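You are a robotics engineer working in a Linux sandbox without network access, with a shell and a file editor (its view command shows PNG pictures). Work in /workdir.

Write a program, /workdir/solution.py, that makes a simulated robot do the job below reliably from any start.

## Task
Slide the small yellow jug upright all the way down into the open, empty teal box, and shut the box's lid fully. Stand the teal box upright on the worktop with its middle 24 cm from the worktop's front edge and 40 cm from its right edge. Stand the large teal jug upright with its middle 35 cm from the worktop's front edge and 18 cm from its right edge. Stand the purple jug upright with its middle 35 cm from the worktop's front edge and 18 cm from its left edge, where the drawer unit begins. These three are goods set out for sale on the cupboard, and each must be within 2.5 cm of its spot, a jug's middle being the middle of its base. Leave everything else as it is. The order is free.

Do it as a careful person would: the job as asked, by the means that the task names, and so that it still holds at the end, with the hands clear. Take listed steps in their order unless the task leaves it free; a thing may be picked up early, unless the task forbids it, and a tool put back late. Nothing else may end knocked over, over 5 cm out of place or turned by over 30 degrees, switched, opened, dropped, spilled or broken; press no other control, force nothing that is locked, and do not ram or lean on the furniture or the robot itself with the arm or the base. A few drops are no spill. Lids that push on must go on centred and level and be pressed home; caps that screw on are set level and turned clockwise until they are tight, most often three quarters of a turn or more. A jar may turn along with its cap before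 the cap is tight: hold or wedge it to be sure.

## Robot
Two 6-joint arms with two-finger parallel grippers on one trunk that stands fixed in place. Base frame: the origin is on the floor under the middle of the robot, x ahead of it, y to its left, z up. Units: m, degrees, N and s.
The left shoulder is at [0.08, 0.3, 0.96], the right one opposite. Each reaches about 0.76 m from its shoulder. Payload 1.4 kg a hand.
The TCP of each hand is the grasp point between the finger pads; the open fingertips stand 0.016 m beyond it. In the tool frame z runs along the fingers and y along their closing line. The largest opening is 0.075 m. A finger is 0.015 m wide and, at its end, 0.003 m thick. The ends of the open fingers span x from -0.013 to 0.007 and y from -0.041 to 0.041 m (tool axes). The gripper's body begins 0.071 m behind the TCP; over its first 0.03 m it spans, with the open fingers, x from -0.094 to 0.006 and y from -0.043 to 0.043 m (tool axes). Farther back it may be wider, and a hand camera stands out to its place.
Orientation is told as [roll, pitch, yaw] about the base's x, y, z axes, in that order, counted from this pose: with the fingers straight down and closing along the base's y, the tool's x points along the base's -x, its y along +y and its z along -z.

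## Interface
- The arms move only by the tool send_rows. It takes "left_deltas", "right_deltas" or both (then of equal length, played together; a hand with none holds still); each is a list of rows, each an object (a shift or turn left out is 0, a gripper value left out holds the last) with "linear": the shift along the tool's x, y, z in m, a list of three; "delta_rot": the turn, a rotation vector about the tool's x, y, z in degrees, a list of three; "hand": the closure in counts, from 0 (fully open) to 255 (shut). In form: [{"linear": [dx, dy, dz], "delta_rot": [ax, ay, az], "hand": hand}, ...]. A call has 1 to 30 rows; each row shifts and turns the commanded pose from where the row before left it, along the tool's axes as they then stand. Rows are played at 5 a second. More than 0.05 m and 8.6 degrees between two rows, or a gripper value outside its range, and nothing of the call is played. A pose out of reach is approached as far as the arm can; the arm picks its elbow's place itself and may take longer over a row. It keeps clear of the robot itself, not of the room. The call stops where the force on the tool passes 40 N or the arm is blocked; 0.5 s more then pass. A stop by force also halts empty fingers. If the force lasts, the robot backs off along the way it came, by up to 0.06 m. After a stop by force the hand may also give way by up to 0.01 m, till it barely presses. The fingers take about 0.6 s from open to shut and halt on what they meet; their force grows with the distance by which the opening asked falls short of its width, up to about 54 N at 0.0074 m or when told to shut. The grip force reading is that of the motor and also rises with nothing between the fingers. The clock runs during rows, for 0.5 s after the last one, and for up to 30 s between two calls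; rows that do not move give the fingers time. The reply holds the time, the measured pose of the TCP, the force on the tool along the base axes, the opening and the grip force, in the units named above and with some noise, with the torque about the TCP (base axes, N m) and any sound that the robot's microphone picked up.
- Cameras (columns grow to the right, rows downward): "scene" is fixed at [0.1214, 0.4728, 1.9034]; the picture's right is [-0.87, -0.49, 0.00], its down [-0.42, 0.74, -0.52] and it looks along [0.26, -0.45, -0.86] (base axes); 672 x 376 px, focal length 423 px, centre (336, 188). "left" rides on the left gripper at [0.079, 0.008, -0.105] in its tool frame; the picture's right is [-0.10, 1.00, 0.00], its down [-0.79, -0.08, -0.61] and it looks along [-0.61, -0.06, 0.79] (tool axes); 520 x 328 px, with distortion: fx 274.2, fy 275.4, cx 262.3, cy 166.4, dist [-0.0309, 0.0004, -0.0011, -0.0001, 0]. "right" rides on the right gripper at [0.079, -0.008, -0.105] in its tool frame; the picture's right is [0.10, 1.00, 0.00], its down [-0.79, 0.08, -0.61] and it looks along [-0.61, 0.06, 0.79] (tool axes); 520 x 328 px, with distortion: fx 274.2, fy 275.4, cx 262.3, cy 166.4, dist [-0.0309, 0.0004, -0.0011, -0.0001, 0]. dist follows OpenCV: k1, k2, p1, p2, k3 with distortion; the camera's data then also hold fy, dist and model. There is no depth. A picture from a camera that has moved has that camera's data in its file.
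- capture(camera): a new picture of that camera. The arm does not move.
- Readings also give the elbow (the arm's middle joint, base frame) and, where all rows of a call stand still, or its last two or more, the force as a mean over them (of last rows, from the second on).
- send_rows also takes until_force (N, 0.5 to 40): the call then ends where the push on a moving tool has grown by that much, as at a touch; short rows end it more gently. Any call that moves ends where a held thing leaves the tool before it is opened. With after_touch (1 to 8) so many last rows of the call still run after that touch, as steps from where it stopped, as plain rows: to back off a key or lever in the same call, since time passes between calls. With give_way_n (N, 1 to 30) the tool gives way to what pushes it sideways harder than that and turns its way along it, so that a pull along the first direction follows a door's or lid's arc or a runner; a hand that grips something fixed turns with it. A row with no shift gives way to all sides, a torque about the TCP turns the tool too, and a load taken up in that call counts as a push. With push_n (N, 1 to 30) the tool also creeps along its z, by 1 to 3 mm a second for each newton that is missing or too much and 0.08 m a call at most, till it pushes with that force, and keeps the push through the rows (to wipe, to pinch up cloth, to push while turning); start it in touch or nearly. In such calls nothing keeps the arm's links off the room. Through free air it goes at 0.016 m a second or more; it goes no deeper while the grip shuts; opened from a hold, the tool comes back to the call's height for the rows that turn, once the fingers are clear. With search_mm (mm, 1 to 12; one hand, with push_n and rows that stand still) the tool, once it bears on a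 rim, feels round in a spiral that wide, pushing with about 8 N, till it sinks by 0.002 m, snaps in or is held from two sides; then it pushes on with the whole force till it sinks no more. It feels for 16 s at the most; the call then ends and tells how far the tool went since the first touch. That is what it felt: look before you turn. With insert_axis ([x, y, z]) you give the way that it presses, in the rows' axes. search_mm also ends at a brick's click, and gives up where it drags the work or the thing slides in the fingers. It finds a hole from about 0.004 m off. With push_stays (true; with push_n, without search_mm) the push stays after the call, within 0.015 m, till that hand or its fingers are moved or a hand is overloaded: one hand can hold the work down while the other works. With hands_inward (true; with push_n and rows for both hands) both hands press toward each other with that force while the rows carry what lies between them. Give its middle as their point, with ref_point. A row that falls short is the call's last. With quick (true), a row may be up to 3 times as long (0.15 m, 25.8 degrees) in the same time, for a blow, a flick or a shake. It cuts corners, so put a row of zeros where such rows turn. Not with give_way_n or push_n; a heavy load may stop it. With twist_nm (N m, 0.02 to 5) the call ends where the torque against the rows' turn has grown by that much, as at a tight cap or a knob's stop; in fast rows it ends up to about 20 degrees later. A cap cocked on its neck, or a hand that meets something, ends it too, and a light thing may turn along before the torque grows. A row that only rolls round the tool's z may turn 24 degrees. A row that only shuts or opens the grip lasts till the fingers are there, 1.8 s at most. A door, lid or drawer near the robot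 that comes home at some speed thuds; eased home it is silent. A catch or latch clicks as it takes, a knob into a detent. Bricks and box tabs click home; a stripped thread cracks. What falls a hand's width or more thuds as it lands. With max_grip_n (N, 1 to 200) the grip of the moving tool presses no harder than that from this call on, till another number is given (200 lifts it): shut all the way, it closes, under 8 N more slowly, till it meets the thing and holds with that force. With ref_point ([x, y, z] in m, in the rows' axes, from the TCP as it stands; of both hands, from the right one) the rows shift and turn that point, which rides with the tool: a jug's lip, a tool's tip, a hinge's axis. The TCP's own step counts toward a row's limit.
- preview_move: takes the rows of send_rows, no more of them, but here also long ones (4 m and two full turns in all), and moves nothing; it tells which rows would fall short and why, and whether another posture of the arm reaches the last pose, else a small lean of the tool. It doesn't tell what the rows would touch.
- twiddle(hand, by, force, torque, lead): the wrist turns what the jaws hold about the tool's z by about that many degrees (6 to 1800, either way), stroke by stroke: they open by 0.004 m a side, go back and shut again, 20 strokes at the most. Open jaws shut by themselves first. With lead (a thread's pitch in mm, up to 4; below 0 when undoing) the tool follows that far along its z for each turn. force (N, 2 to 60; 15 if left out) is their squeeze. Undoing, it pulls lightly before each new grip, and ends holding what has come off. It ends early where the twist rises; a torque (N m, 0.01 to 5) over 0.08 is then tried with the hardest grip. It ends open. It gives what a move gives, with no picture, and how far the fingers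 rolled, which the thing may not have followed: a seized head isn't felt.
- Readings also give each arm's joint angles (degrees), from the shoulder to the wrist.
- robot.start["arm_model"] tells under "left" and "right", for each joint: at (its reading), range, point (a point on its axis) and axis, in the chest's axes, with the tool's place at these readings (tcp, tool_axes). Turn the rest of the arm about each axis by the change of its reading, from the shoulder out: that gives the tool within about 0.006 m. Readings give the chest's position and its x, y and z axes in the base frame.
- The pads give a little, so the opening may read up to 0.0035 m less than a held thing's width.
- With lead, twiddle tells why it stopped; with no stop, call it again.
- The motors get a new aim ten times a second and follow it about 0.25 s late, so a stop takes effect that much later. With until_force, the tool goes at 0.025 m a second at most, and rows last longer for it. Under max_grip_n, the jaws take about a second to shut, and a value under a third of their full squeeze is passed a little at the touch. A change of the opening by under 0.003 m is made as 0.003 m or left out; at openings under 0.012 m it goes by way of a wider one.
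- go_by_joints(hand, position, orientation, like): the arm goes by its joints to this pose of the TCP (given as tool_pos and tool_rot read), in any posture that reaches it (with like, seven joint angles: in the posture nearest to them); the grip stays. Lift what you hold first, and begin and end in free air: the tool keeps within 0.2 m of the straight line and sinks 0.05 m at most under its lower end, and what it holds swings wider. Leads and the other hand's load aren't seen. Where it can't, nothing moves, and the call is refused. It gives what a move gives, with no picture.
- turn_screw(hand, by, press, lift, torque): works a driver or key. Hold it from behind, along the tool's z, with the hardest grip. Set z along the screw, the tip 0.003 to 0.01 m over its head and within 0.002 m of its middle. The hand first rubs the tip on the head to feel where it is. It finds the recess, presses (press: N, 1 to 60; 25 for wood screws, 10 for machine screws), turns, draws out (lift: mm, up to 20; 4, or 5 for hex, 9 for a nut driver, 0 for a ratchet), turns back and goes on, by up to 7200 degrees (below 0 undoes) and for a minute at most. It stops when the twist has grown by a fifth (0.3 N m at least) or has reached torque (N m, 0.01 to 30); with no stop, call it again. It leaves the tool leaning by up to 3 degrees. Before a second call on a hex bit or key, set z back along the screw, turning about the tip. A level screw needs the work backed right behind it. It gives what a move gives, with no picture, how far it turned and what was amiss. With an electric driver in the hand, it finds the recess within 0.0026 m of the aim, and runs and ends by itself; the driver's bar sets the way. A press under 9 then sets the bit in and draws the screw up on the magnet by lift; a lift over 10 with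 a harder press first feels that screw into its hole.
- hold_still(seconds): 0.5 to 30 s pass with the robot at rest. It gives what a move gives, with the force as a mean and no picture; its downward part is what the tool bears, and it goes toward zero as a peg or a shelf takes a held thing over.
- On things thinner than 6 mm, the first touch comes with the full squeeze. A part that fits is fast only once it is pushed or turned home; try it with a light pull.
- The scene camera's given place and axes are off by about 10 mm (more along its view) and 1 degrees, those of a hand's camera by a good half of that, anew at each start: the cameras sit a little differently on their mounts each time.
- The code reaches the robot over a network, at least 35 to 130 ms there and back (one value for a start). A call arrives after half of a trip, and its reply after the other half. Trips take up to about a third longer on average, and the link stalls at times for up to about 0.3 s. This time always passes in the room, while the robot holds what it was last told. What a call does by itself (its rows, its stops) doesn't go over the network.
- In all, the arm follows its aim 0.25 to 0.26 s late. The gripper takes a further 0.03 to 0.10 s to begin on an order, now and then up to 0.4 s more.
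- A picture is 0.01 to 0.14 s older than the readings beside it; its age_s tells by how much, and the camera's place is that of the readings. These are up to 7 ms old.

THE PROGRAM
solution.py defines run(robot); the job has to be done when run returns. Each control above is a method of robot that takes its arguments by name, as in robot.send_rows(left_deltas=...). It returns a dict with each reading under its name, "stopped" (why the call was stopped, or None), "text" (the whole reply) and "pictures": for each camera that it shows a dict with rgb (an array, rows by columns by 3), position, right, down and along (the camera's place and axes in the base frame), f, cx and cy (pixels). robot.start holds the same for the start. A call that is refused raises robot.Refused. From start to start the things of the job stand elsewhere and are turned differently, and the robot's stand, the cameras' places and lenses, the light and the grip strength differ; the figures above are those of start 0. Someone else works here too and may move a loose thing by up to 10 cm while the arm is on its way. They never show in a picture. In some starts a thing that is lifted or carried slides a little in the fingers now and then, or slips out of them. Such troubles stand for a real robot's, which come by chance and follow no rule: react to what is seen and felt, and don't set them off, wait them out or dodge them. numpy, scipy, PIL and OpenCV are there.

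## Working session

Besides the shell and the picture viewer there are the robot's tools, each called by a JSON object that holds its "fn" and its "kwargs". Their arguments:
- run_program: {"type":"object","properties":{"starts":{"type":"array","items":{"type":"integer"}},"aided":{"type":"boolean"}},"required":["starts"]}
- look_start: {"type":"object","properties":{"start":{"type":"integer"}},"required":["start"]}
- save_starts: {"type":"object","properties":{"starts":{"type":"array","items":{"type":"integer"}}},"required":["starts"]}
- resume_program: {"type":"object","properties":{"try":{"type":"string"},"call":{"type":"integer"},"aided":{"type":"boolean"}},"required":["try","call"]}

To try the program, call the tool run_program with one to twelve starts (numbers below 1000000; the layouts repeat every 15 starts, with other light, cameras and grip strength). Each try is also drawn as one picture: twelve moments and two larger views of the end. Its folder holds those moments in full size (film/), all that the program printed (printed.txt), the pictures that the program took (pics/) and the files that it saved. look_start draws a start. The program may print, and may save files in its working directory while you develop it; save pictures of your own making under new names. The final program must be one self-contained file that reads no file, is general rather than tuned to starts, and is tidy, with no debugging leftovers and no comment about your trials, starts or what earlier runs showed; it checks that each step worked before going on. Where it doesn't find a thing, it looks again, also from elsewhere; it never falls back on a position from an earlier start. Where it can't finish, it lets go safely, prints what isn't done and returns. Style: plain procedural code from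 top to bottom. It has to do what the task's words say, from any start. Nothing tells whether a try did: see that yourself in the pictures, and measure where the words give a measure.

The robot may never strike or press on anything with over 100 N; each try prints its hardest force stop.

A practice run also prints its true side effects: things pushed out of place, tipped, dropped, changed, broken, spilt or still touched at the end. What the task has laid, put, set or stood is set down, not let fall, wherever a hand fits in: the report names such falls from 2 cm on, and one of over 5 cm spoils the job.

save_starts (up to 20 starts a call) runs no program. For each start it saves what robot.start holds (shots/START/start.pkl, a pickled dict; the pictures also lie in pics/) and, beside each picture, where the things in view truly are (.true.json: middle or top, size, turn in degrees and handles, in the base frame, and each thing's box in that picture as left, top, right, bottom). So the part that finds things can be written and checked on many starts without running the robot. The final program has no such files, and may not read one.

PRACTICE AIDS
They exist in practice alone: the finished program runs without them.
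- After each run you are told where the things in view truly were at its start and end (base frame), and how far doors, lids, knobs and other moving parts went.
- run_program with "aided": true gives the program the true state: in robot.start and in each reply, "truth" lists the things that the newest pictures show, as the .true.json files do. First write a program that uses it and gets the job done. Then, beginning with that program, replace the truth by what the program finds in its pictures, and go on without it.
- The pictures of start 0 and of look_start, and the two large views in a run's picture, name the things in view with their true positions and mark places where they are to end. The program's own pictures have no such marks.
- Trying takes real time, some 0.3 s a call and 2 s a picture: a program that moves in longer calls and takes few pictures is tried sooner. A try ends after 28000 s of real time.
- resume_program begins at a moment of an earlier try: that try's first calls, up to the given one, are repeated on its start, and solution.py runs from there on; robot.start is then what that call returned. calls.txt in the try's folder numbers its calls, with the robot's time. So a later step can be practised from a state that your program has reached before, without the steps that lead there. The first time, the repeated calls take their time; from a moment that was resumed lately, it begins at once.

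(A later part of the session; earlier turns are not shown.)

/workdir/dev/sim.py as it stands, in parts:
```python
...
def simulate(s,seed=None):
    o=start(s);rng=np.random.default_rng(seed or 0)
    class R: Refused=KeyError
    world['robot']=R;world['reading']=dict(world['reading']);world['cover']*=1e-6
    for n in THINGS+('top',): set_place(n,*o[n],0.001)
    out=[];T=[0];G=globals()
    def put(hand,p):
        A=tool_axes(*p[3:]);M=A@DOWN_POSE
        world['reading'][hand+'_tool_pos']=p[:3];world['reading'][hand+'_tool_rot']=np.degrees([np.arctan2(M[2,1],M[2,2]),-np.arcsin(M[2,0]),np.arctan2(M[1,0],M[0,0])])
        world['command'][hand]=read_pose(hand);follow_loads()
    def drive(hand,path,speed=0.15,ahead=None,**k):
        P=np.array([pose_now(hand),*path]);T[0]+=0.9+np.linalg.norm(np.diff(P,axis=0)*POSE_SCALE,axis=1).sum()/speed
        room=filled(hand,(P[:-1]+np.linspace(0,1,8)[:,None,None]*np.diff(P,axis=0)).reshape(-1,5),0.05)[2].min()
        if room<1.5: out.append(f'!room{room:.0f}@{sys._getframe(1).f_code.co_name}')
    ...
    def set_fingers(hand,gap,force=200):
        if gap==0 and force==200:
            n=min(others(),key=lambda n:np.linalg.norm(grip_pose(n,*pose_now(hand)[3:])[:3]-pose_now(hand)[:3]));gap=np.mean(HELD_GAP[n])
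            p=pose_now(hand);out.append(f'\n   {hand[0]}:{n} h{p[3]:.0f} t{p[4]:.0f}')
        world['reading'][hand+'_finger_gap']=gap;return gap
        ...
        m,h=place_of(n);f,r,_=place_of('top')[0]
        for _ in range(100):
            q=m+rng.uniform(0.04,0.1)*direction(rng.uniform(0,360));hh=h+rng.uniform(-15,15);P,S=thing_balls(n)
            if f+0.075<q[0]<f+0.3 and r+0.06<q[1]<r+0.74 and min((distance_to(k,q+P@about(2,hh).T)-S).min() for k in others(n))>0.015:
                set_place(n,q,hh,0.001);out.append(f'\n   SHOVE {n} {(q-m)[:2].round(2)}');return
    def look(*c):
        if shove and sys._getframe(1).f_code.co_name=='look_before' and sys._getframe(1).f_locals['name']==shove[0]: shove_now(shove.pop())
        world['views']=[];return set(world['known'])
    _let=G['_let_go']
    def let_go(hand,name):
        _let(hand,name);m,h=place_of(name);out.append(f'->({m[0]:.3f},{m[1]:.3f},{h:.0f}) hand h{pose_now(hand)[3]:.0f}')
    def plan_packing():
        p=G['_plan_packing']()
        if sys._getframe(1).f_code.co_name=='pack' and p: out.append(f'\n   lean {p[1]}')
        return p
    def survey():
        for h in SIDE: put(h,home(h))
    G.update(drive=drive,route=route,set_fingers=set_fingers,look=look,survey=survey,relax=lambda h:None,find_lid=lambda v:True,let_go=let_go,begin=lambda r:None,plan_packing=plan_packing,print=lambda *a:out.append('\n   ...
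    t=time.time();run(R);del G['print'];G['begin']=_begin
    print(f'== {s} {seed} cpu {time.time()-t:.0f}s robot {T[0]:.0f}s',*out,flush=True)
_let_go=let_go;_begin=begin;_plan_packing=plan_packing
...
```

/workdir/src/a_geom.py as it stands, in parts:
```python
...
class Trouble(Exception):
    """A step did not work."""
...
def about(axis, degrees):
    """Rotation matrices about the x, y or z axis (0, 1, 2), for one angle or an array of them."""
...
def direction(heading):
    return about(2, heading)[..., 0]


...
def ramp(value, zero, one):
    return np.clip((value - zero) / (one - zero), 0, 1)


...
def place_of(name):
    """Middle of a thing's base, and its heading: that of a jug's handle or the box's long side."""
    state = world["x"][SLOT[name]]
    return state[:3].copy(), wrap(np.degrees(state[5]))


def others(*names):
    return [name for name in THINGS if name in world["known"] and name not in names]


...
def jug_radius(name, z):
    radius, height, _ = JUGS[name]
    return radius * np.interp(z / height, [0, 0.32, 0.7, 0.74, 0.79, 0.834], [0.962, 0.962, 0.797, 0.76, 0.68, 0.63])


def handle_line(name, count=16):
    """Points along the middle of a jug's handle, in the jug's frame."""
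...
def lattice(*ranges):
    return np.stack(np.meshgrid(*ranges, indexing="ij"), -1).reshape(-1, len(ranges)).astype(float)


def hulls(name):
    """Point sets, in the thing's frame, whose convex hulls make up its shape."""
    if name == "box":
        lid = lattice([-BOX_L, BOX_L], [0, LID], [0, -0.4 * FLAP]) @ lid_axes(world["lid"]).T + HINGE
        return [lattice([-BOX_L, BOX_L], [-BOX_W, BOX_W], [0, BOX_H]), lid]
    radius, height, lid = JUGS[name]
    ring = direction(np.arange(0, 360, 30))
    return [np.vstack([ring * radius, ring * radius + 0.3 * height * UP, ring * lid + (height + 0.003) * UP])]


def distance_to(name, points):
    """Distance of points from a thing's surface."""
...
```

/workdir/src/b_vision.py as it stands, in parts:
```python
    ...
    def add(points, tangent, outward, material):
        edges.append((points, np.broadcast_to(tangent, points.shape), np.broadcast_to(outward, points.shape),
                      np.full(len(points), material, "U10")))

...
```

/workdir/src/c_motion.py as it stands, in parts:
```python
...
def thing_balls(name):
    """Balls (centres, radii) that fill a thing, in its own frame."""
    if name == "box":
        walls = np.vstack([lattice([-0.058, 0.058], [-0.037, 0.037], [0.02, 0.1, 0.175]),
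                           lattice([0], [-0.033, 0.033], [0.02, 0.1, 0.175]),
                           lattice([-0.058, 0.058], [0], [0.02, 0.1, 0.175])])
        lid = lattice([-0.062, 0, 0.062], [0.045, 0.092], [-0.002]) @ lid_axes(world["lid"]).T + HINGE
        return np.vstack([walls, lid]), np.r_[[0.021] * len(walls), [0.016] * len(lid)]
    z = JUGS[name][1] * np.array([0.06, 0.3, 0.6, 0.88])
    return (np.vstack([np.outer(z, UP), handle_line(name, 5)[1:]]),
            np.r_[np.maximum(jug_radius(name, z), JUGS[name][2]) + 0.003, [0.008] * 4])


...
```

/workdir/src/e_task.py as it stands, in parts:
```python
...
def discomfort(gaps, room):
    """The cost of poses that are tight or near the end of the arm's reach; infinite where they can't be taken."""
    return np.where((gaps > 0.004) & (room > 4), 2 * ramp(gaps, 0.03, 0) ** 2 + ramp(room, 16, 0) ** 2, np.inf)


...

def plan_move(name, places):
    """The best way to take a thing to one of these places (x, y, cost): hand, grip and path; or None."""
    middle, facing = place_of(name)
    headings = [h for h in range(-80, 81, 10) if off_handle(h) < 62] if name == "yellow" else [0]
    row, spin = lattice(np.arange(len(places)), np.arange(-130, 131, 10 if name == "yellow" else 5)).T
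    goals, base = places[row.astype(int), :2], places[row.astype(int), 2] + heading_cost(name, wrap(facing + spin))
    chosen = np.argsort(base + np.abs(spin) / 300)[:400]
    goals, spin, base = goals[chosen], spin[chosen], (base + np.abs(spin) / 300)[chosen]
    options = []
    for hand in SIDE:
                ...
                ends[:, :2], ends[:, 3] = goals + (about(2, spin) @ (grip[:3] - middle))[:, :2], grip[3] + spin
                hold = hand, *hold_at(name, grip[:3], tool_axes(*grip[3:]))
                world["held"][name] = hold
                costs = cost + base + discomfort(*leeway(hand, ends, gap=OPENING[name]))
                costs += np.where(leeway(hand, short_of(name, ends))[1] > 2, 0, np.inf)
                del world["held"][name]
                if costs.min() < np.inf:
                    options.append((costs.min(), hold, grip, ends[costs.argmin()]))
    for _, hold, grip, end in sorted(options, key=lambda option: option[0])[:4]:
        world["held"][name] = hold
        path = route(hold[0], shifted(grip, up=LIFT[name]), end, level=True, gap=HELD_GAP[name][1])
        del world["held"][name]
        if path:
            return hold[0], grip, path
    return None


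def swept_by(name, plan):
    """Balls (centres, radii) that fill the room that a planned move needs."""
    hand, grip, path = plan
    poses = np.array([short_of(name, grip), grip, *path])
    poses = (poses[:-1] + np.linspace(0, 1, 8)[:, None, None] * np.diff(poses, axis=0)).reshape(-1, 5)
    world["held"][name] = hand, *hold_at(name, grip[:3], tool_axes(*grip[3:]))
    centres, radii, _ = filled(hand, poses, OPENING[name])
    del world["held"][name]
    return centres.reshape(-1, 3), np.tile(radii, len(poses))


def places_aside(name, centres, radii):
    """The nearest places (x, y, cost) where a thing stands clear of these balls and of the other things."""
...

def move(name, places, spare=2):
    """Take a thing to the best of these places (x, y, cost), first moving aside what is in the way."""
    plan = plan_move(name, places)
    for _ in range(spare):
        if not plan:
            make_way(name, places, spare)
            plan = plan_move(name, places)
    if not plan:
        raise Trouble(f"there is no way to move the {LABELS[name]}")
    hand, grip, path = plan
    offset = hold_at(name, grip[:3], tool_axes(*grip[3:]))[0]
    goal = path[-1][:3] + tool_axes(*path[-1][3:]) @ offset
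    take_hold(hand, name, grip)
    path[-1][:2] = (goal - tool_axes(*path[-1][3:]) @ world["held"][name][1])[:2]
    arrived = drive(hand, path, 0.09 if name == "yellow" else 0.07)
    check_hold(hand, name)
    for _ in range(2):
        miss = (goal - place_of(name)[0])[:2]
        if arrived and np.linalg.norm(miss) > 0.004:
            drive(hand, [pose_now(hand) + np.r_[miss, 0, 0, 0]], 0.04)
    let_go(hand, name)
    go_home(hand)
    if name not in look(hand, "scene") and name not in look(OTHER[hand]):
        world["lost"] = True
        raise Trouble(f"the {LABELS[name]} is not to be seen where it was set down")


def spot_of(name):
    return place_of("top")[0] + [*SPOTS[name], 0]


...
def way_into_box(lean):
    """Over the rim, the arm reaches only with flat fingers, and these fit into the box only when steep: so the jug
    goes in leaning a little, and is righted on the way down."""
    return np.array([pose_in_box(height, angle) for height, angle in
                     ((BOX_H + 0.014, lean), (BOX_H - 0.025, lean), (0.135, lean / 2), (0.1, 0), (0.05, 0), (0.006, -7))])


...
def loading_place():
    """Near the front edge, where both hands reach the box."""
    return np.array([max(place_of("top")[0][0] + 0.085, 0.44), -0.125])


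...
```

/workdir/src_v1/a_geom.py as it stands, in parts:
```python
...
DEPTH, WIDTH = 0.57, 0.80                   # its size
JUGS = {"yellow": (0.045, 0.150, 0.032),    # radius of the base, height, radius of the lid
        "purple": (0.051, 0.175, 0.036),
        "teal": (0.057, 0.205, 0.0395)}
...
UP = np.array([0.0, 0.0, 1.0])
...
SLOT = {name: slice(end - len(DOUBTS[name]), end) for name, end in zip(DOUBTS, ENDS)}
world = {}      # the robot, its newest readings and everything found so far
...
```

```bash
cd /workdir/dev && sed -i "s/G=globals()/G=run.__globals__/; s/_let=G\['_let_go'\]/_let=_let_go/; s/G\['_plan_packing'\]()/_plan_packing()/" sim.py && export OMP_NUM_THREADS=1 && (timeout 550 python3 sim.py 2 0 1 > /tmp/a.txt 2>&1 & timeout 550 python3 sim.py 5 6 4 > /tmp/b.txt 2>&1; wait); cat /tmp/a.txt /tmp/b.txt
```

```text
== 2 None cpu 6s robot 133s 
   r:teal h0 t62 ->(0.715,-0.270,-170) hand h10 
   r:yellow h0 t45 ->(0.450,-0.380,10) hand h-50 
   l:box h-0 t58 ->(0.450,-0.125,5) hand h5 
   lean 4 
   r:yellow h10 t50 (route 5 g-14) (route 2 g7) 
   l:box h5 t65 ->(0.605,-0.050,5) hand h5 
   l:purple h-0 t62 ->(0.715,0.170,-180) hand h-0 
   {'teal': (0.0), 'box': (0.0), 'purple': (0.0)} 0
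== 0 None cpu 7s robot 131s 
   r:teal h0 t62 ->(0.665,-0.270,-180) hand h0 
   r:yellow h10 t45 ->(0.440,-0.380,-169) hand h50 
   l:box h-0 t58 ->(0.440,-0.125,5) hand h5 
   lean 4 
   r:yellow h10 t50 (route 5 g-14) (route 3 g7) 
   l:box h5 t58 ->(0.555,-0.050,5) hand h5 
   l:purple h0 t62 ->(0.665,0.170,-180) hand h-0 
   {'teal': (0.0), 'box': (0.0), 'purple': (0.0)} 0
== 1 None cpu 6s robot 137s 
   r:teal h0 t62 ->(0.715,-0.220,-180) hand h-0 
   r:yellow h20 t63 ->(0.475,-0.340,7) hand h60 
   l:box h-0 t58 ->(0.450,-0.125,5) hand h5 
   lean 4 
   r:yellow h5 t50 (route 5 g-14) (route 2 g7) 
   l:box h5 t58 ->(0.605,-0.000,5) hand h5 
   l:purple h0 t62 ->(0.715,0.220,-180) hand h0 
   {'teal': (0.0), 'box': (0.0), 'purple': (0.0)} 0
== 5 None cpu 8s robot 168s (route 3 g26) 
   r:teal h0 t62 ->(0.665,-0.320,-155) hand h25 
   r:yellow h-40 t45 ->(0.440,-0.380,12) hand h-0 
   r:purple h0 t62 ->(0.645,-0.155,-180) hand h-0 
   l:box h-0 t58 ->(0.440,-0.125,5) hand h5 
   lean 4 
   r:yellow h10 t50 (route 5 g-14) (route 2 g7) 
   r:box h5 t58 ->(0.395,-0.330,5) hand h5 
   r:purple h0 t62 ->(0.665,0.120,-170) hand h10 
   r:box h5 t58 ->(0.555,-0.100,5) hand h5 
   {'teal': (0.0), 'box': (0.0), 'purple': (0.0)} 0
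== 6 None cpu 7s robot 134s 
   r:teal h-0 t62 ->(0.765,-0.320,-180) hand h-0 
   r:yellow h20 t45 ->(0.500,-0.380,6) hand h-20 
   l:box h-0 t65 ->(0.500,-0.125,5) hand h5 
   lean 4 
   r:yellow h5 t54 (route 5 g-14) (route 2 g7) 
   r:box h5 t65 ->(0.655,-0.100,5) hand h5 
   l:purple h-0 t62 ->(0.765,0.120,-180) hand h-0 
   {'teal': (0.0), 'box': (0.0), 'purple': (0.0)} 0
== 4 None cpu 6s robot 130s 
   r:teal h-0 t62 ->(0.715,-0.320,-165) hand h15 
   r:yellow h-0 t45 ->(0.450,-0.380,12) hand h10 
   l:box h-0 t58 ->(0.450,-0.125,5) hand h5 
   lean 4 
   r:yellow h10 t50 (route 5 g-14) (route 2 g7) 
   r:box h5 t58 ->(0.605,-0.100,5) hand h5 
   l:purple h0 t62 ->(0.715,0.120,-180) hand h0 
   {'teal': (0.0), 'box': (0.0), 'purple': (0.0)} 0
```

```bash
cd /workdir && python3 - <<'E'
def sub(path,a,b,n=1):
    s=open(path).read();assert s.count(a)>=1,(path,a);open(path,'w').write(s.replace(a,b) if n==0 else s.replace(a,b,n))
M='src/c_motion.py'
sub(M,'''    z = JUGS[name][1] * np.array([0.06, 0.3, 0.6, 0.88])
    return (np.vstack([np.outer(z, UP), handle_line(name, 5)[1:]]),
            np.r_[np.maximum(jug_radius(name, z), JUGS[name][2]) + 0.003, [0.008] * 4])
''','''    radius, height, lid = JUGS[name]
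    z = height * np.array([0.3, 0.56, 0.84])
    foot = (radius - 0.014) * direction(np.arange(0, 360, 40)) + 0.012 * UP
    return (np.vstack([np.outer(z, UP), foot, handle_line(name, 5)[1:]]),
            np.r_[np.maximum(jug_radius(name, z), lid) + 0.003, [0.016] * 9, [0.008] * 4])
''')
T='src/e_task.py'
s=open(T).read()
a=s.index('def swept_by(');b=s.index('def move(')
s=s[:a]+'''def places_aside(other, name, places):
    """Places (x, y, cost) near by for one thing, from which it lets another be taken to the given places."""
    middle, facing = place_of(other)
    found, state = [], world["x"][SLOT[other]]
    grid = place_of("top")[0] + lattice(np.arange(0.065, 0.35, 0.03), np.linspace(0.06, WIDTH - 0.06, 24), [0])
    costs = 8 * np.linalg.norm(grid - middle, axis=1) + 0.3
    if other in ("teal", "purple"):
        for needed in (spot_of("box")[:2], loading_place()):
            costs += 2 * ramp(np.linalg.norm(grid[:, :2] - needed, axis=1), 0.2, 0.12)
        grid, costs = np.vstack([grid, spot_of(other)]), np.r_[costs, -1]
    points, sizes = thing_balls(other)
    for thing in others(other):
        gaps = (distance_to(thing, grid[:, None] + points @ about(2, facing).T) - sizes).min(1)
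        costs += np.where(gaps > 0.02, ramp(gaps, 0.04, 0.02), np.inf)
    for k in np.argsort(costs)[:np.isfinite(costs).sum()]:
        state[:2] = grid[k, :2]
        plan = plan_move(name, places, 1)
        if plan:
            found.append([*grid[k, :2], costs[k] + 2 * plan[0]])
        if len(found) == 12:
            break
    state[:2] = middle[:2]
    return np.array(found)


def make_way(name, places, spare):
    """Move aside a thing that keeps the named one from being taken to these places."""
    rest = sorted(others(name), key=lambda other: np.linalg.norm(place_of(other)[0] - place_of(name)[0]))
    for ignored, other in [([], other) for other in rest] + [(rest[1:], other) for other in rest[:1]]:
        world["known"] -= {other, *ignored}
        blocks = plan_move(name, places, 2) is not None
        world["known"].add(other)
        aside = places_aside(other, name, places) if blocks else []
        world["known"] |= set(ignored)
        if len(aside):
            return move(other, aside, spare - 1)
    raise Trouble(f"the {LABELS[name]} is out of reach")


'''+s[b:]
open(T,'w').write(s)
sub(T,'''def plan_move(name, places):
    """The best way to take a thing to one of these places (x, y, cost): hand, grip and path; or None."""''','''def plan_move(name, places, tries=4):
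    """The best way to take a thing to one of these places (x, y, cost): cost, hand, grip and path; or None."""''')
sub(T,'''    for _, hold, grip, end in sorted(options, key=lambda option: option[0])[:4]:''','''    for cost, hold, grip, end in sorted(options, key=lambda option: option[0])[:tries]:''')
sub(T,'return hold[0], grip, path','return cost, hold[0], grip, path')
sub(T,'    hand, grip, path = plan\n    offset','    _, hand, grip, path = plan\n    offset')
sub(T,'ramp(room, 16, 0) ** 2','1.5 * ramp(room, 22, 0) ** 2')
sub(T,'(0.006, -7)','(0.006, -8)')
sub('dev/sim.py',"        if gap==0 and force==200:","        if gap==0 and force<200: L=sys._getframe(1).f_locals;out.append(f\"\\n   lid {hand} h{L['heading']} t{L['tilt']} c{L['cost']:.1f}\")\n        if gap==0 and force==200:")
sub('dev/sim.py',"*out,flush=True)","' '.join(out).replace('\\n  ',' |').replace(\"{'teal': (0.0), 'box': (0.0), 'purple': (0.0)} 0\",'OK'),flush=True)")
E
cd dev; export OMP_NUM_THREADS=1 && (timeout 550 python3 sim.py 0 1 2 3 4 5 6 > /tmp/a.txt 2>&1 & timeout 550 python3 sim.py 7 8 9 10 11 12 13 14 > /tmp/b.txt 2>&1; wait); cat /tmp/a.txt /tmp/b.txt
```

```text
== 0 None cpu 7s robot 130s  | r:teal h0 t62 ->(0.665,-0.270,-180) hand h0  | r:yellow h10 t55 ->(0.440,-0.380,-169) hand h50  | l:box h-0 t58 ->(0.440,-0.125,5) hand h5  | lean 7  | r:yellow h10 t50 (route 7 g18) (route 3 g7)  | r:box h5 t58 ->(0.555,-0.050,5) hand h5  | lid right h15.0 t70.0 c0.8  | l:purple h0 t62 ->(0.665,0.170,-180) hand h-0  | OK
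== 1 None cpu 6s robot 137s  | r:teal h0 t62 ->(0.715,-0.220,-180) hand h-0  | r:yellow h20 t63 ->(0.475,-0.340,7) hand h60  | l:box h-0 t58 ->(0.450,-0.125,5) hand h5  | lean 7  | r:yellow h5 t50 (route 5 g18)  | l:box h5 t58 ->(0.605,-0.000,5) hand h5  | lid right h15.0 t70.0 c0.8  | l:purple h0 t62 ->(0.715,0.220,-180) hand h0  | OK
== 2 None cpu 7s robot 134s  | r:teal h0 t62 ->(0.715,-0.270,-170) hand h10  | r:yellow h0 t45 ->(0.450,-0.380,10) hand h-50  | l:box h-0 t58 ->(0.450,-0.125,5) hand h5  | lean 7  | r:yellow h10 t50 (route 6 g18)  | l:box h5 t65 ->(0.605,-0.050,5) hand h5  | lid right h15.0 t70.0 c0.8  | l:purple h-0 t62 ->(0.715,0.170,-180) hand h-0  | OK
== 3 None cpu 6s robot 136s  | r:teal h-0 t62 ->(0.715,-0.270,-180) hand h0  | r:yellow h60 t45 ->(0.450,-0.380,7) hand h-40  | l:box h0 t58 ->(0.450,-0.125,5) hand h5  | lean 7  | r:yellow h5 t50 (route 6 g18)  | l:box h5 t65 ->(0.605,-0.050,5) hand h5  | lid right h15.0 t70.0 c0.8  | l:purple h0 t62 ->(0.715,0.170,-180) hand h-0  | OK
== 4 None cpu 7s robot 130s  | r:teal h-0 t62 ->(0.715,-0.320,-165) hand h15  | r:yellow h-0 t45 ->(0.450,-0.380,12) hand h10  | l:box h-0 t58 ->(0.450,-0.125,5) hand h5  | lean 7  | r:yellow h10 t50 (route 6 g18)  | r:box h5 t58 ->(0.605,-0.100,5) hand h5  | lid right h15.0 t70.0 c0.8  | l:purple h0 t62 ->(0.715,0.120,-180) hand h0  | OK
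== 5 None cpu 54s robot 146s (route 3 g26)  | r:teal h0 t62 ->(0.665,-0.320,-155) hand h25  | r:yellow h-40 t45 ->(0.440,-0.380,12) hand h-0 (route 3 g14) (route 3 g23) (route 3 g22) (route 4 g28) (route 4 g36) (route 4 g30) (route 5 g27) (route 5 g30) (noroute 7s) (route 6 g9) (noroute 6s) (noroute 7s) (route 3 g27) (route 5 g30)  | r:purple h0 t62 ->(0.380,0.122,-180) hand h0 (route 3 g22)  | l:box h-0 t58 ->(0.440,-0.125,5) hand h5  | lean 7  | r:yellow h10 t50 (route 5 g18)  | r:box h5 t58 ->(0.555,-0.100,5) hand h5  | lid right h15.0 t70.0 c0.8  | l:purple h0 t62 ->(0.665,0.120,-180) hand h0  | OK
== 6 None cpu 7s robot 134s  | r:teal h-0 t62 ->(0.765,-0.320,-180) hand h-0  | r:yellow h20 t45 ->(0.500,-0.380,6) hand h-20  | l:box h-0 t65 ->(0.500,-0.125,5) hand h5  | lean 7  | r:yellow h5 t54 (route 5 g18)  | r:box h5 t65 ->(0.655,-0.100,5) hand h5  | lid right h15.0 t70.0 c0.8  | l:purple h-0 t62 ->(0.765,0.120,-180) hand h-0  | OK
== 7 None cpu 7s robot 130s  | r:teal h-0 t62 ->(0.715,-0.270,-170) hand h10  | r:yellow h10 t45 ->(0.450,-0.380,7) hand h20 (route 3 g22)  | l:box h0 t58 ->(0.450,-0.125,5) hand h5  | lean 7  | r:yellow h5 t50 (route 6 g18)  | r:box h5 t65 ->(0.605,-0.050,5) hand h5  | lid right h15.0 t70.0 c0.8  | l:purple h-0 t62 ->(0.715,0.170,-180) hand h0  | OK
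== 8 None cpu 6s robot 132s  | r:teal h-0 t62 ->(0.715,-0.220,-165) hand h15  | r:yellow h10 t45 ->(0.450,-0.340,9) hand h50  | l:box h-0 t58 ->(0.450,-0.125,5) hand h5  | lean 7  | r:yellow h10 t50 (route 6 g18)  | l:box h5 t58 ->(0.605,0.000,5) hand h5  | lid right h15.0 t70.0 c0.8  | l:purple h-0 t62 ->(0.715,0.220,-180) hand h-0  | OK
== 9 None cpu 7s robot 131s  | r:teal h-0 t62 ->(0.715,-0.320,-170) hand h10  | r:yellow h-0 t45 ->(0.450,-0.380,9) hand h-50  | l:box h-0 t58 ->(0.450,-0.125,5) hand h5  | lean 7  | r:yellow h10 t50 (route 6 g18)  | r:box h5 t58 ->(0.605,-0.100,5) hand h5  | lid right h15.0 t70.0 c0.8  | l:purple h-0 t62 ->(0.715,0.120,-180) hand h-0  | OK
== 10 None cpu 6s robot 135s (route 3 g23)  | r:teal h-0 t62 ->(0.715,-0.220,-135) hand h45  | r:yellow h40 t45 ->(0.450,-0.340,-166) hand h-40  | l:box h-0 t58 ->(0.450,-0.125,5) hand h5  | lean 7  | r:yellow h15 t50 (route 5 g18) (route 3 g7)  | l:box h5 t58 ->(0.605,-0.000,5) hand h5  | lid right h15.0 t70.0 c0.8  | l:purple h0 t62 ->(0.715,0.220,-180) hand h-0  | OK
== 11 None cpu 7s robot 131s  | r:teal h0 t62 ->(0.715,-0.320,-180) hand h-0  | r:yellow h-0 t45 ->(0.450,-0.380,-166) hand h-40  | l:box h0 t58 ->(0.450,-0.125,5) hand h5  | lean 7  | r:yellow h15 t50 (route 6 g18) (route 3 g7)  | r:box h5 t58 ->(0.605,-0.100,5) hand h5  | lid right h15.0 t70.0 c0.8  | l:purple h0 t62 ->(0.715,0.120,-180) hand h0  | OK
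== 12 None cpu 7s robot 132s (route 3 g40)  | r:teal h-0 t62 ->(0.715,-0.370,-140) hand h40  | r:yellow h-40 t45 ->(0.450,-0.380,14) hand h40  | l:box h0 t65 ->(0.450,-0.125,5) hand h5  | lean 7  | r:yellow h15 t50 (route 5 g18)  | r:box h5 t58 ->(0.605,-0.150,5) hand h5  | lid right h15.0 t70.0 c0.8  | l:purple h-0 t62 ->(0.715,0.070,-180) hand h-0  | OK
== 13 None cpu 7s robot 135s  | r:teal h0 t62 ->(0.765,-0.270,-170) hand h10  | r:yellow h20 t45 ->(0.500,-0.380,-168) hand h-40  | l:box h-0 t65 ->(0.500,-0.125,5) hand h5  | lean 7  | r:yellow h10 t54 (route 6 g18)  | r:box h5 t65 ->(0.655,-0.050,10) hand h10  | lid right h15.0 t70.0 c0.8  | l:purple h0 t62 ->(0.765,0.170,-180) hand h-0  | OK
== 14 None cpu 7s robot 134s  | r:teal h-0 t62 ->(0.765,-0.270,-180) hand h-0  | r:yellow h70 t55 ->(0.500,-0.380,-167) hand h0  | l:box h0 t65 ->(0.500,-0.125,5) hand h5  | lean 7  | r:yellow h15 t54 (route 6 g18)  | r:box h5 t65 ->(0.655,-0.050,10) hand h10  | lid right h15.0 t70.0 c0.8  | l:purple h0 t62 ->(0.765,0.170,-180) hand h-0  | OK
```

```bash
cd /workdir; ls; wc -l src/*.py; cat build.sh; cat src/a_geom.py
```

```text
build.sh
dev
exp
m0.png
m12.png
m6.png
pics
runs
shots
solution.py
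src
src_old
src_v1
start0
tab.py
z.png
  226 src/a_geom.py
  528 src/b_vision.py
  239 src/c_motion.py
   65 src/d_look.py
  437 src/e_task.py
   64 src/z_dev.py
 1559 total
#!/bin/bash
# build.sh [final | EXPERIMENT.py]
cd /workdir
{ for f in src/[a-y]_*.py; do cat $f; echo; echo; done; } | sed -e :a -e '/^\n*$/{$d;N;ba' -e '}' > solution.py
if [ "$1" != final ]; then echo >> solution.py; [ -n "$1" ] && cat $1 >> solution.py; cat src/z_dev.py >> solution.py; fi
python3 -c "import ast;ast.parse(open('solution.py').read())"; wc -l solution.py
"""Pack the yellow jug into its box and set the box and the two larger jugs out on their spots."""
import cv2
import numpy as np

# ---------------------------------------------------------------- the job and its sizes (m)
TOP = 0.87                                  # height of the worktop
DEPTH, WIDTH = 0.57, 0.80                   # its size
SPOTS = {"teal": (0.35, 0.18), "box": (0.24, 0.40), "purple": (0.35, WIDTH - 0.18)}  # from the front and right edges
NEAR_ENOUGH, ALLOWED = 0.014, 0.025
JUGS = {"yellow": (0.045, 0.150, 0.032),    # radius of the base, height, radius of the lid
        "purple": (0.051, 0.175, 0.036),
        "teal": (0.057, 0.205, 0.0395)}
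BOX_L, BOX_W, BOX_H = 0.0735, 0.0525, 0.19  # half length, half width, height of the walls
HINGE = np.array([0.0, -0.052, 0.193])      # in the box's frame, along its x
LID, FLAP, LID_OPEN = 0.102, 0.019, 134.0
THINGS = ("teal", "purple", "yellow", "box")
SIDE, OTHER = {"left": 1, "right": -1}, {"left": "right", "right": "left"}
UP = np.array([0.0, 0.0, 1.0])
DOWN_POSE = np.diag([-1.0, 1.0, -1.0])

# The arm: shoulder offset, upper arm, forearm, wrist link, and the TCP seen from the wrist's centre.
SHOULDER, UPPER, FORE, WRIST = 0.02, 0.264, 0.2523, 0.074
WRIST_TO_TCP = np.array([0.044, 0.0, 0.1668])
JOINTS_LOW, JOINTS_HIGH = np.array([-100, -60, 8, -74, -88, -118]), np.array([100, 110, 150, 101.8, 88, 118])

# What is estimated from the pictures, with the doubt about each figure at the start:
# the scene camera's error (turn, shift); each arm's errors (joints, camera turn and shift, shoulder shift and
# lean, finger shift); the joints' play in the newest picture; each thing's pose (x, y, z, two leans, heading).
PLAY = np.radians([0.25, 0.2, 0.2, 0.3, 0.3, 0.4])
ARM_DOUBT = np.r_[np.radians([0.7, 0.8, 1.0, 2.5, 2.5, 2.5, 0.6, 0.6, 0.6]), [0.005] * 3, [0.005] * 3,
                  np.radians([0.4, 0.5]), [0.002] * 3]
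ANYWHERE = np.array([0.1, 0.1, 0.0002, 0.001, 0.001, 0.5])
DOUBTS = {"scene": np.r_[np.radians([0.6, 0.6, 0.6]), 0.01, 0.01, 0.012], "left": ARM_DOUBT, "right": ARM_DOUBT,
          "play": PLAY, "top": ANYWHERE * [1, 1, 1, 1, 1, 0.004], **{name: ANYWHERE for name in THINGS}}
ENDS = np.cumsum([len(doubt) for doubt in DOUBTS.values()])
SLOT = {name: slice(end - len(DOUBTS[name]), end) for name, end in zip(DOUBTS, ENDS)}

LABELS = {"teal": "teal jug", "purple": "purple jug", "yellow": "yellow jug", "box": "box"}

world = {}      # the robot, its newest readings and everything found so far


class Trouble(Exception):
    """A step did not work."""


# ---------------------------------------------------------------- geometry
def turn(vector):
    """Rotation matrix of a rotation vector in radians."""
    return cv2.Rodrigues(np.asarray(vector, float))[0]


def turn_vector(matrix):
    return cv2.Rodrigues(np.ascontiguousarray(matrix))[0].ravel()


def about(axis, degrees):
    """Rotation matrices about the x, y or z axis (0, 1, 2), for one angle or an array of them."""
    angle = np.radians(degrees)
    i, j = (axis + 1) % 3, (axis + 2) % 3
    matrix = np.zeros(np.shape(angle) + (3, 3))
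    matrix[..., axis, axis] = 1
    matrix[..., i, i] = matrix[..., j, j] = np.cos(angle)
    matrix[..., j, i], matrix[..., i, j] = np.sin(angle), -np.sin(angle)
    return matrix


def tool_axes(heading, tilt):
    """Fingers that close level and lean by tilt from straight down toward heading."""
    return about(2, heading) @ about(1, -np.asarray(tilt)) @ DOWN_POSE


def direction(heading):
    return about(2, heading)[..., 0]


def heading_of(vector):
    return np.degrees(np.arctan2(vector[..., 1], vector[..., 0]))


def wrap(degrees):
    return (degrees + 180) % 360 - 180


def ramp(value, zero, one):
    return np.clip((value - zero) / (one - zero), 0, 1)


def on_top(xy, height=0.0):
    return np.array([xy[0], xy[1], TOP + height])


# ---------------------------------------------------------------- the arms
def joints_for(hand, point, axes):
    """Joint angles (degrees) that put the TCP at these poses; out of reach, the elbow's angle falls below 0."""
    wrist = point - axes @ WRIST_TO_TCP - world["shoulder"][hand]
    swing = heading_of(wrist)
    local = about(2, -swing) @ axes
    pitch = np.arctan2(local[..., 0, 2], -local[..., 2, 2])
    out = np.hypot(wrist[..., 0], wrist[..., 1]) - SHOULDER - WRIST * np.sin(pitch)
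    up = wrist[..., 2] + WRIST * np.cos(pitch)
    cosine = (out ** 2 + up ** 2 - UPPER ** 2 - FORE ** 2) / (2 * UPPER * FORE)
    bend = np.arccos(np.clip(cosine, -1, 1)) - 3 * np.clip(cosine - 1, 0, 0.3)
    lean = np.arctan2(out, up) - np.arctan2(FORE * np.sin(bend), UPPER + FORE * np.cos(bend))
    return np.degrees(np.stack([np.radians(swing), lean, bend, np.pi - pitch - lean - bend,
                                -np.arcsin(np.clip(local[..., 1, 2], -1, 1)),
                                np.arctan2(local[..., 1, 0], local[..., 1, 1])], -1))


def arm_at(hand, q):
    """TCP, tool axes and the corners of the arm (shoulder, elbow, wrist, hand) for these joint angles."""
    corners = [world["shoulder"][hand] + SHOULDER * direction(q[..., 0])]
    for count, length in ((2, UPPER), (3, FORE), (4, WRIST)):
        link = about(2, q[..., 0]) @ about(1, q[..., 1:count].sum(-1))
        corners.append(corners[-1] + length * link[..., 2])
    axes = link @ about(0, q[..., 4]) @ about(2, q[..., 5])
    return corners[-1] + axes @ WRIST_TO_TCP, axes, np.stack(corners, -2)


def read_pose(hand):
    roll, pitch, yaw = world["reading"][hand + "_tool_rot"]
    return np.array(world["reading"][hand + "_tool_pos"]), about(2, yaw) @ about(1, pitch) @ about(0, roll) @ DOWN_POSE


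def true_pose(hand, q, error):
    """Where a hand with these errors truly is when its joints read q."""
    point, axes, _ = arm_at(hand, q + np.degrees(error[:6]))
    lean, shoulder = turn([*error[15:17], 0]), world["shoulder"][hand]
    return shoulder + error[12:15] + lean @ (point - shoulder + axes @ error[17:]), lean @ axes


def joints_to_read(hand, point, axes):
    """The joint readings at which a hand truly has these poses, and the least room left to a joint's end."""
    error, shoulder = world["x"][SLOT[hand]], world["shoulder"][hand]
    lean = turn([*error[15:17], 0])
    q = joints_for(hand, shoulder + (point - axes @ error[17:] - shoulder - error[12:15]) @ lean, lean.T @ axes)
    q = q - np.degrees(error[:6])
    return q, np.minimum(q - JOINTS_LOW, JOINTS_HIGH - q).min(-1)


def hand_pose(hand):
    return true_pose(hand, joints_for(hand, *read_pose(hand)), world["x"][SLOT[hand]])


def finger_gap(hand):
    return world["reading"][hand + "_finger_gap"]


def hand_hulls(gap):
    """Point sets, in the tool's frame, whose convex hulls make up the fingers and the gripper's body."""
    finger = np.vstack([lattice([-0.008, 0.007], [0, 0.004], [0.017]), lattice([-0.04, 0.009], [0, 0.028], [-0.064])])
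    finger = finger + [0, gap / 2, 0]
    return [finger, finger * [1, -1, 1], lattice([-0.08, 0.009], [-0.055, 0.055], [-0.066, -0.095])]


# ---------------------------------------------------------------- shapes of the things
def place_of(name):
    """Middle of a thing's base, and its heading: that of a jug's handle or the box's long side."""
    state = world["x"][SLOT[name]]
    return state[:3].copy(), wrap(np.degrees(state[5]))


def others(*names):
    return [name for name in THINGS if name in world["known"] and name not in names]


def axes_of(name, x=None):
    state = (world["x"] if x is None else x)[SLOT[name]]
    return turn([*state[3:5], 0]) @ about(2, np.degrees(state[5]))


def jug_radius(name, z):
    radius, height, _ = JUGS[name]
    return radius * np.interp(z / height, [0, 0.32, 0.7, 0.74, 0.79, 0.834], [0.962, 0.962, 0.797, 0.76, 0.68, 0.63])


def handle_line(name, count=16):
    """Points along the middle of a jug's handle, in the jug's frame."""
    radius, height, _ = JUGS[name]
    steps = np.linspace(0, 1, count)
    knots = [0, 0.15, 0.27, 0.57, 1]
    out = np.interp(steps, knots, [0.75 * radius, radius + 0.006, radius + 0.018, radius + 0.026, radius + 0.018])
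    return np.stack([out, 0 * out, height * np.interp(steps, knots, [0.872, 0.872, 0.815, 0.62, 0.355])], 1)


def lid_axes(angle):
    """Axes of the box's lid in the box's frame: along the hinge, away from it, and out of its outer face."""
    return about(0, angle)


def lattice(*ranges):
    return np.stack(np.meshgrid(*ranges, indexing="ij"), -1).reshape(-1, len(ranges)).astype(float)


def hulls(name):
    """Point sets, in the thing's frame, whose convex hulls make up its shape."""
    if name == "box":
        lid = lattice([-BOX_L, BOX_L], [0, LID], [0, -0.4 * FLAP]) @ lid_axes(world["lid"]).T + HINGE
        return [lattice([-BOX_L, BOX_L], [-BOX_W, BOX_W], [0, BOX_H]), lid]
    radius, height, lid = JUGS[name]
    ring = direction(np.arange(0, 360, 30))
    return [np.vstack([ring * radius, ring * radius + 0.3 * height * UP, ring * lid + (height + 0.003) * UP])]


def distance_to(name, points):
    """Distance of points from a thing's surface."""
    middle, heading = place_of(name)
    local = (points - middle) @ about(2, heading)

    def to_block(p, centre, half):
        gap = np.abs(p - centre) - half
        return np.linalg.norm(np.maximum(gap, 0), axis=-1) + np.minimum(gap.max(-1), 0)

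    if name == "box":
        on_lid = (local - HINGE) @ lid_axes(world["lid"])
        return np.minimum.reduce([to_block(local, BOX_H / 2 * UP, [BOX_L, BOX_W, BOX_H / 2]),
                                  to_block(on_lid, [0, LID / 2, 0], [BOX_L, LID / 2, 0.001]),
                                  to_block(on_lid, [0, LID, -FLAP / 2], [BOX_L, 0.001, FLAP / 2])])
    radius, height, lid = JUGS[name]
    side = np.hypot(local[..., 0], local[..., 1]) - np.maximum(jug_radius(name, local[..., 2]) + 0.002, lid)
    above = local[..., 2] - height - 0.003
    body = np.hypot(np.maximum(side, 0), np.maximum(above, 0)) + np.minimum(np.maximum(side, above), 0)
    handle = to_block(local, [radius + 0.006, 0, 0.63 * height], [0.02, 0, 0.25 * height]) - 0.006
    return np.minimum(body, handle)
```

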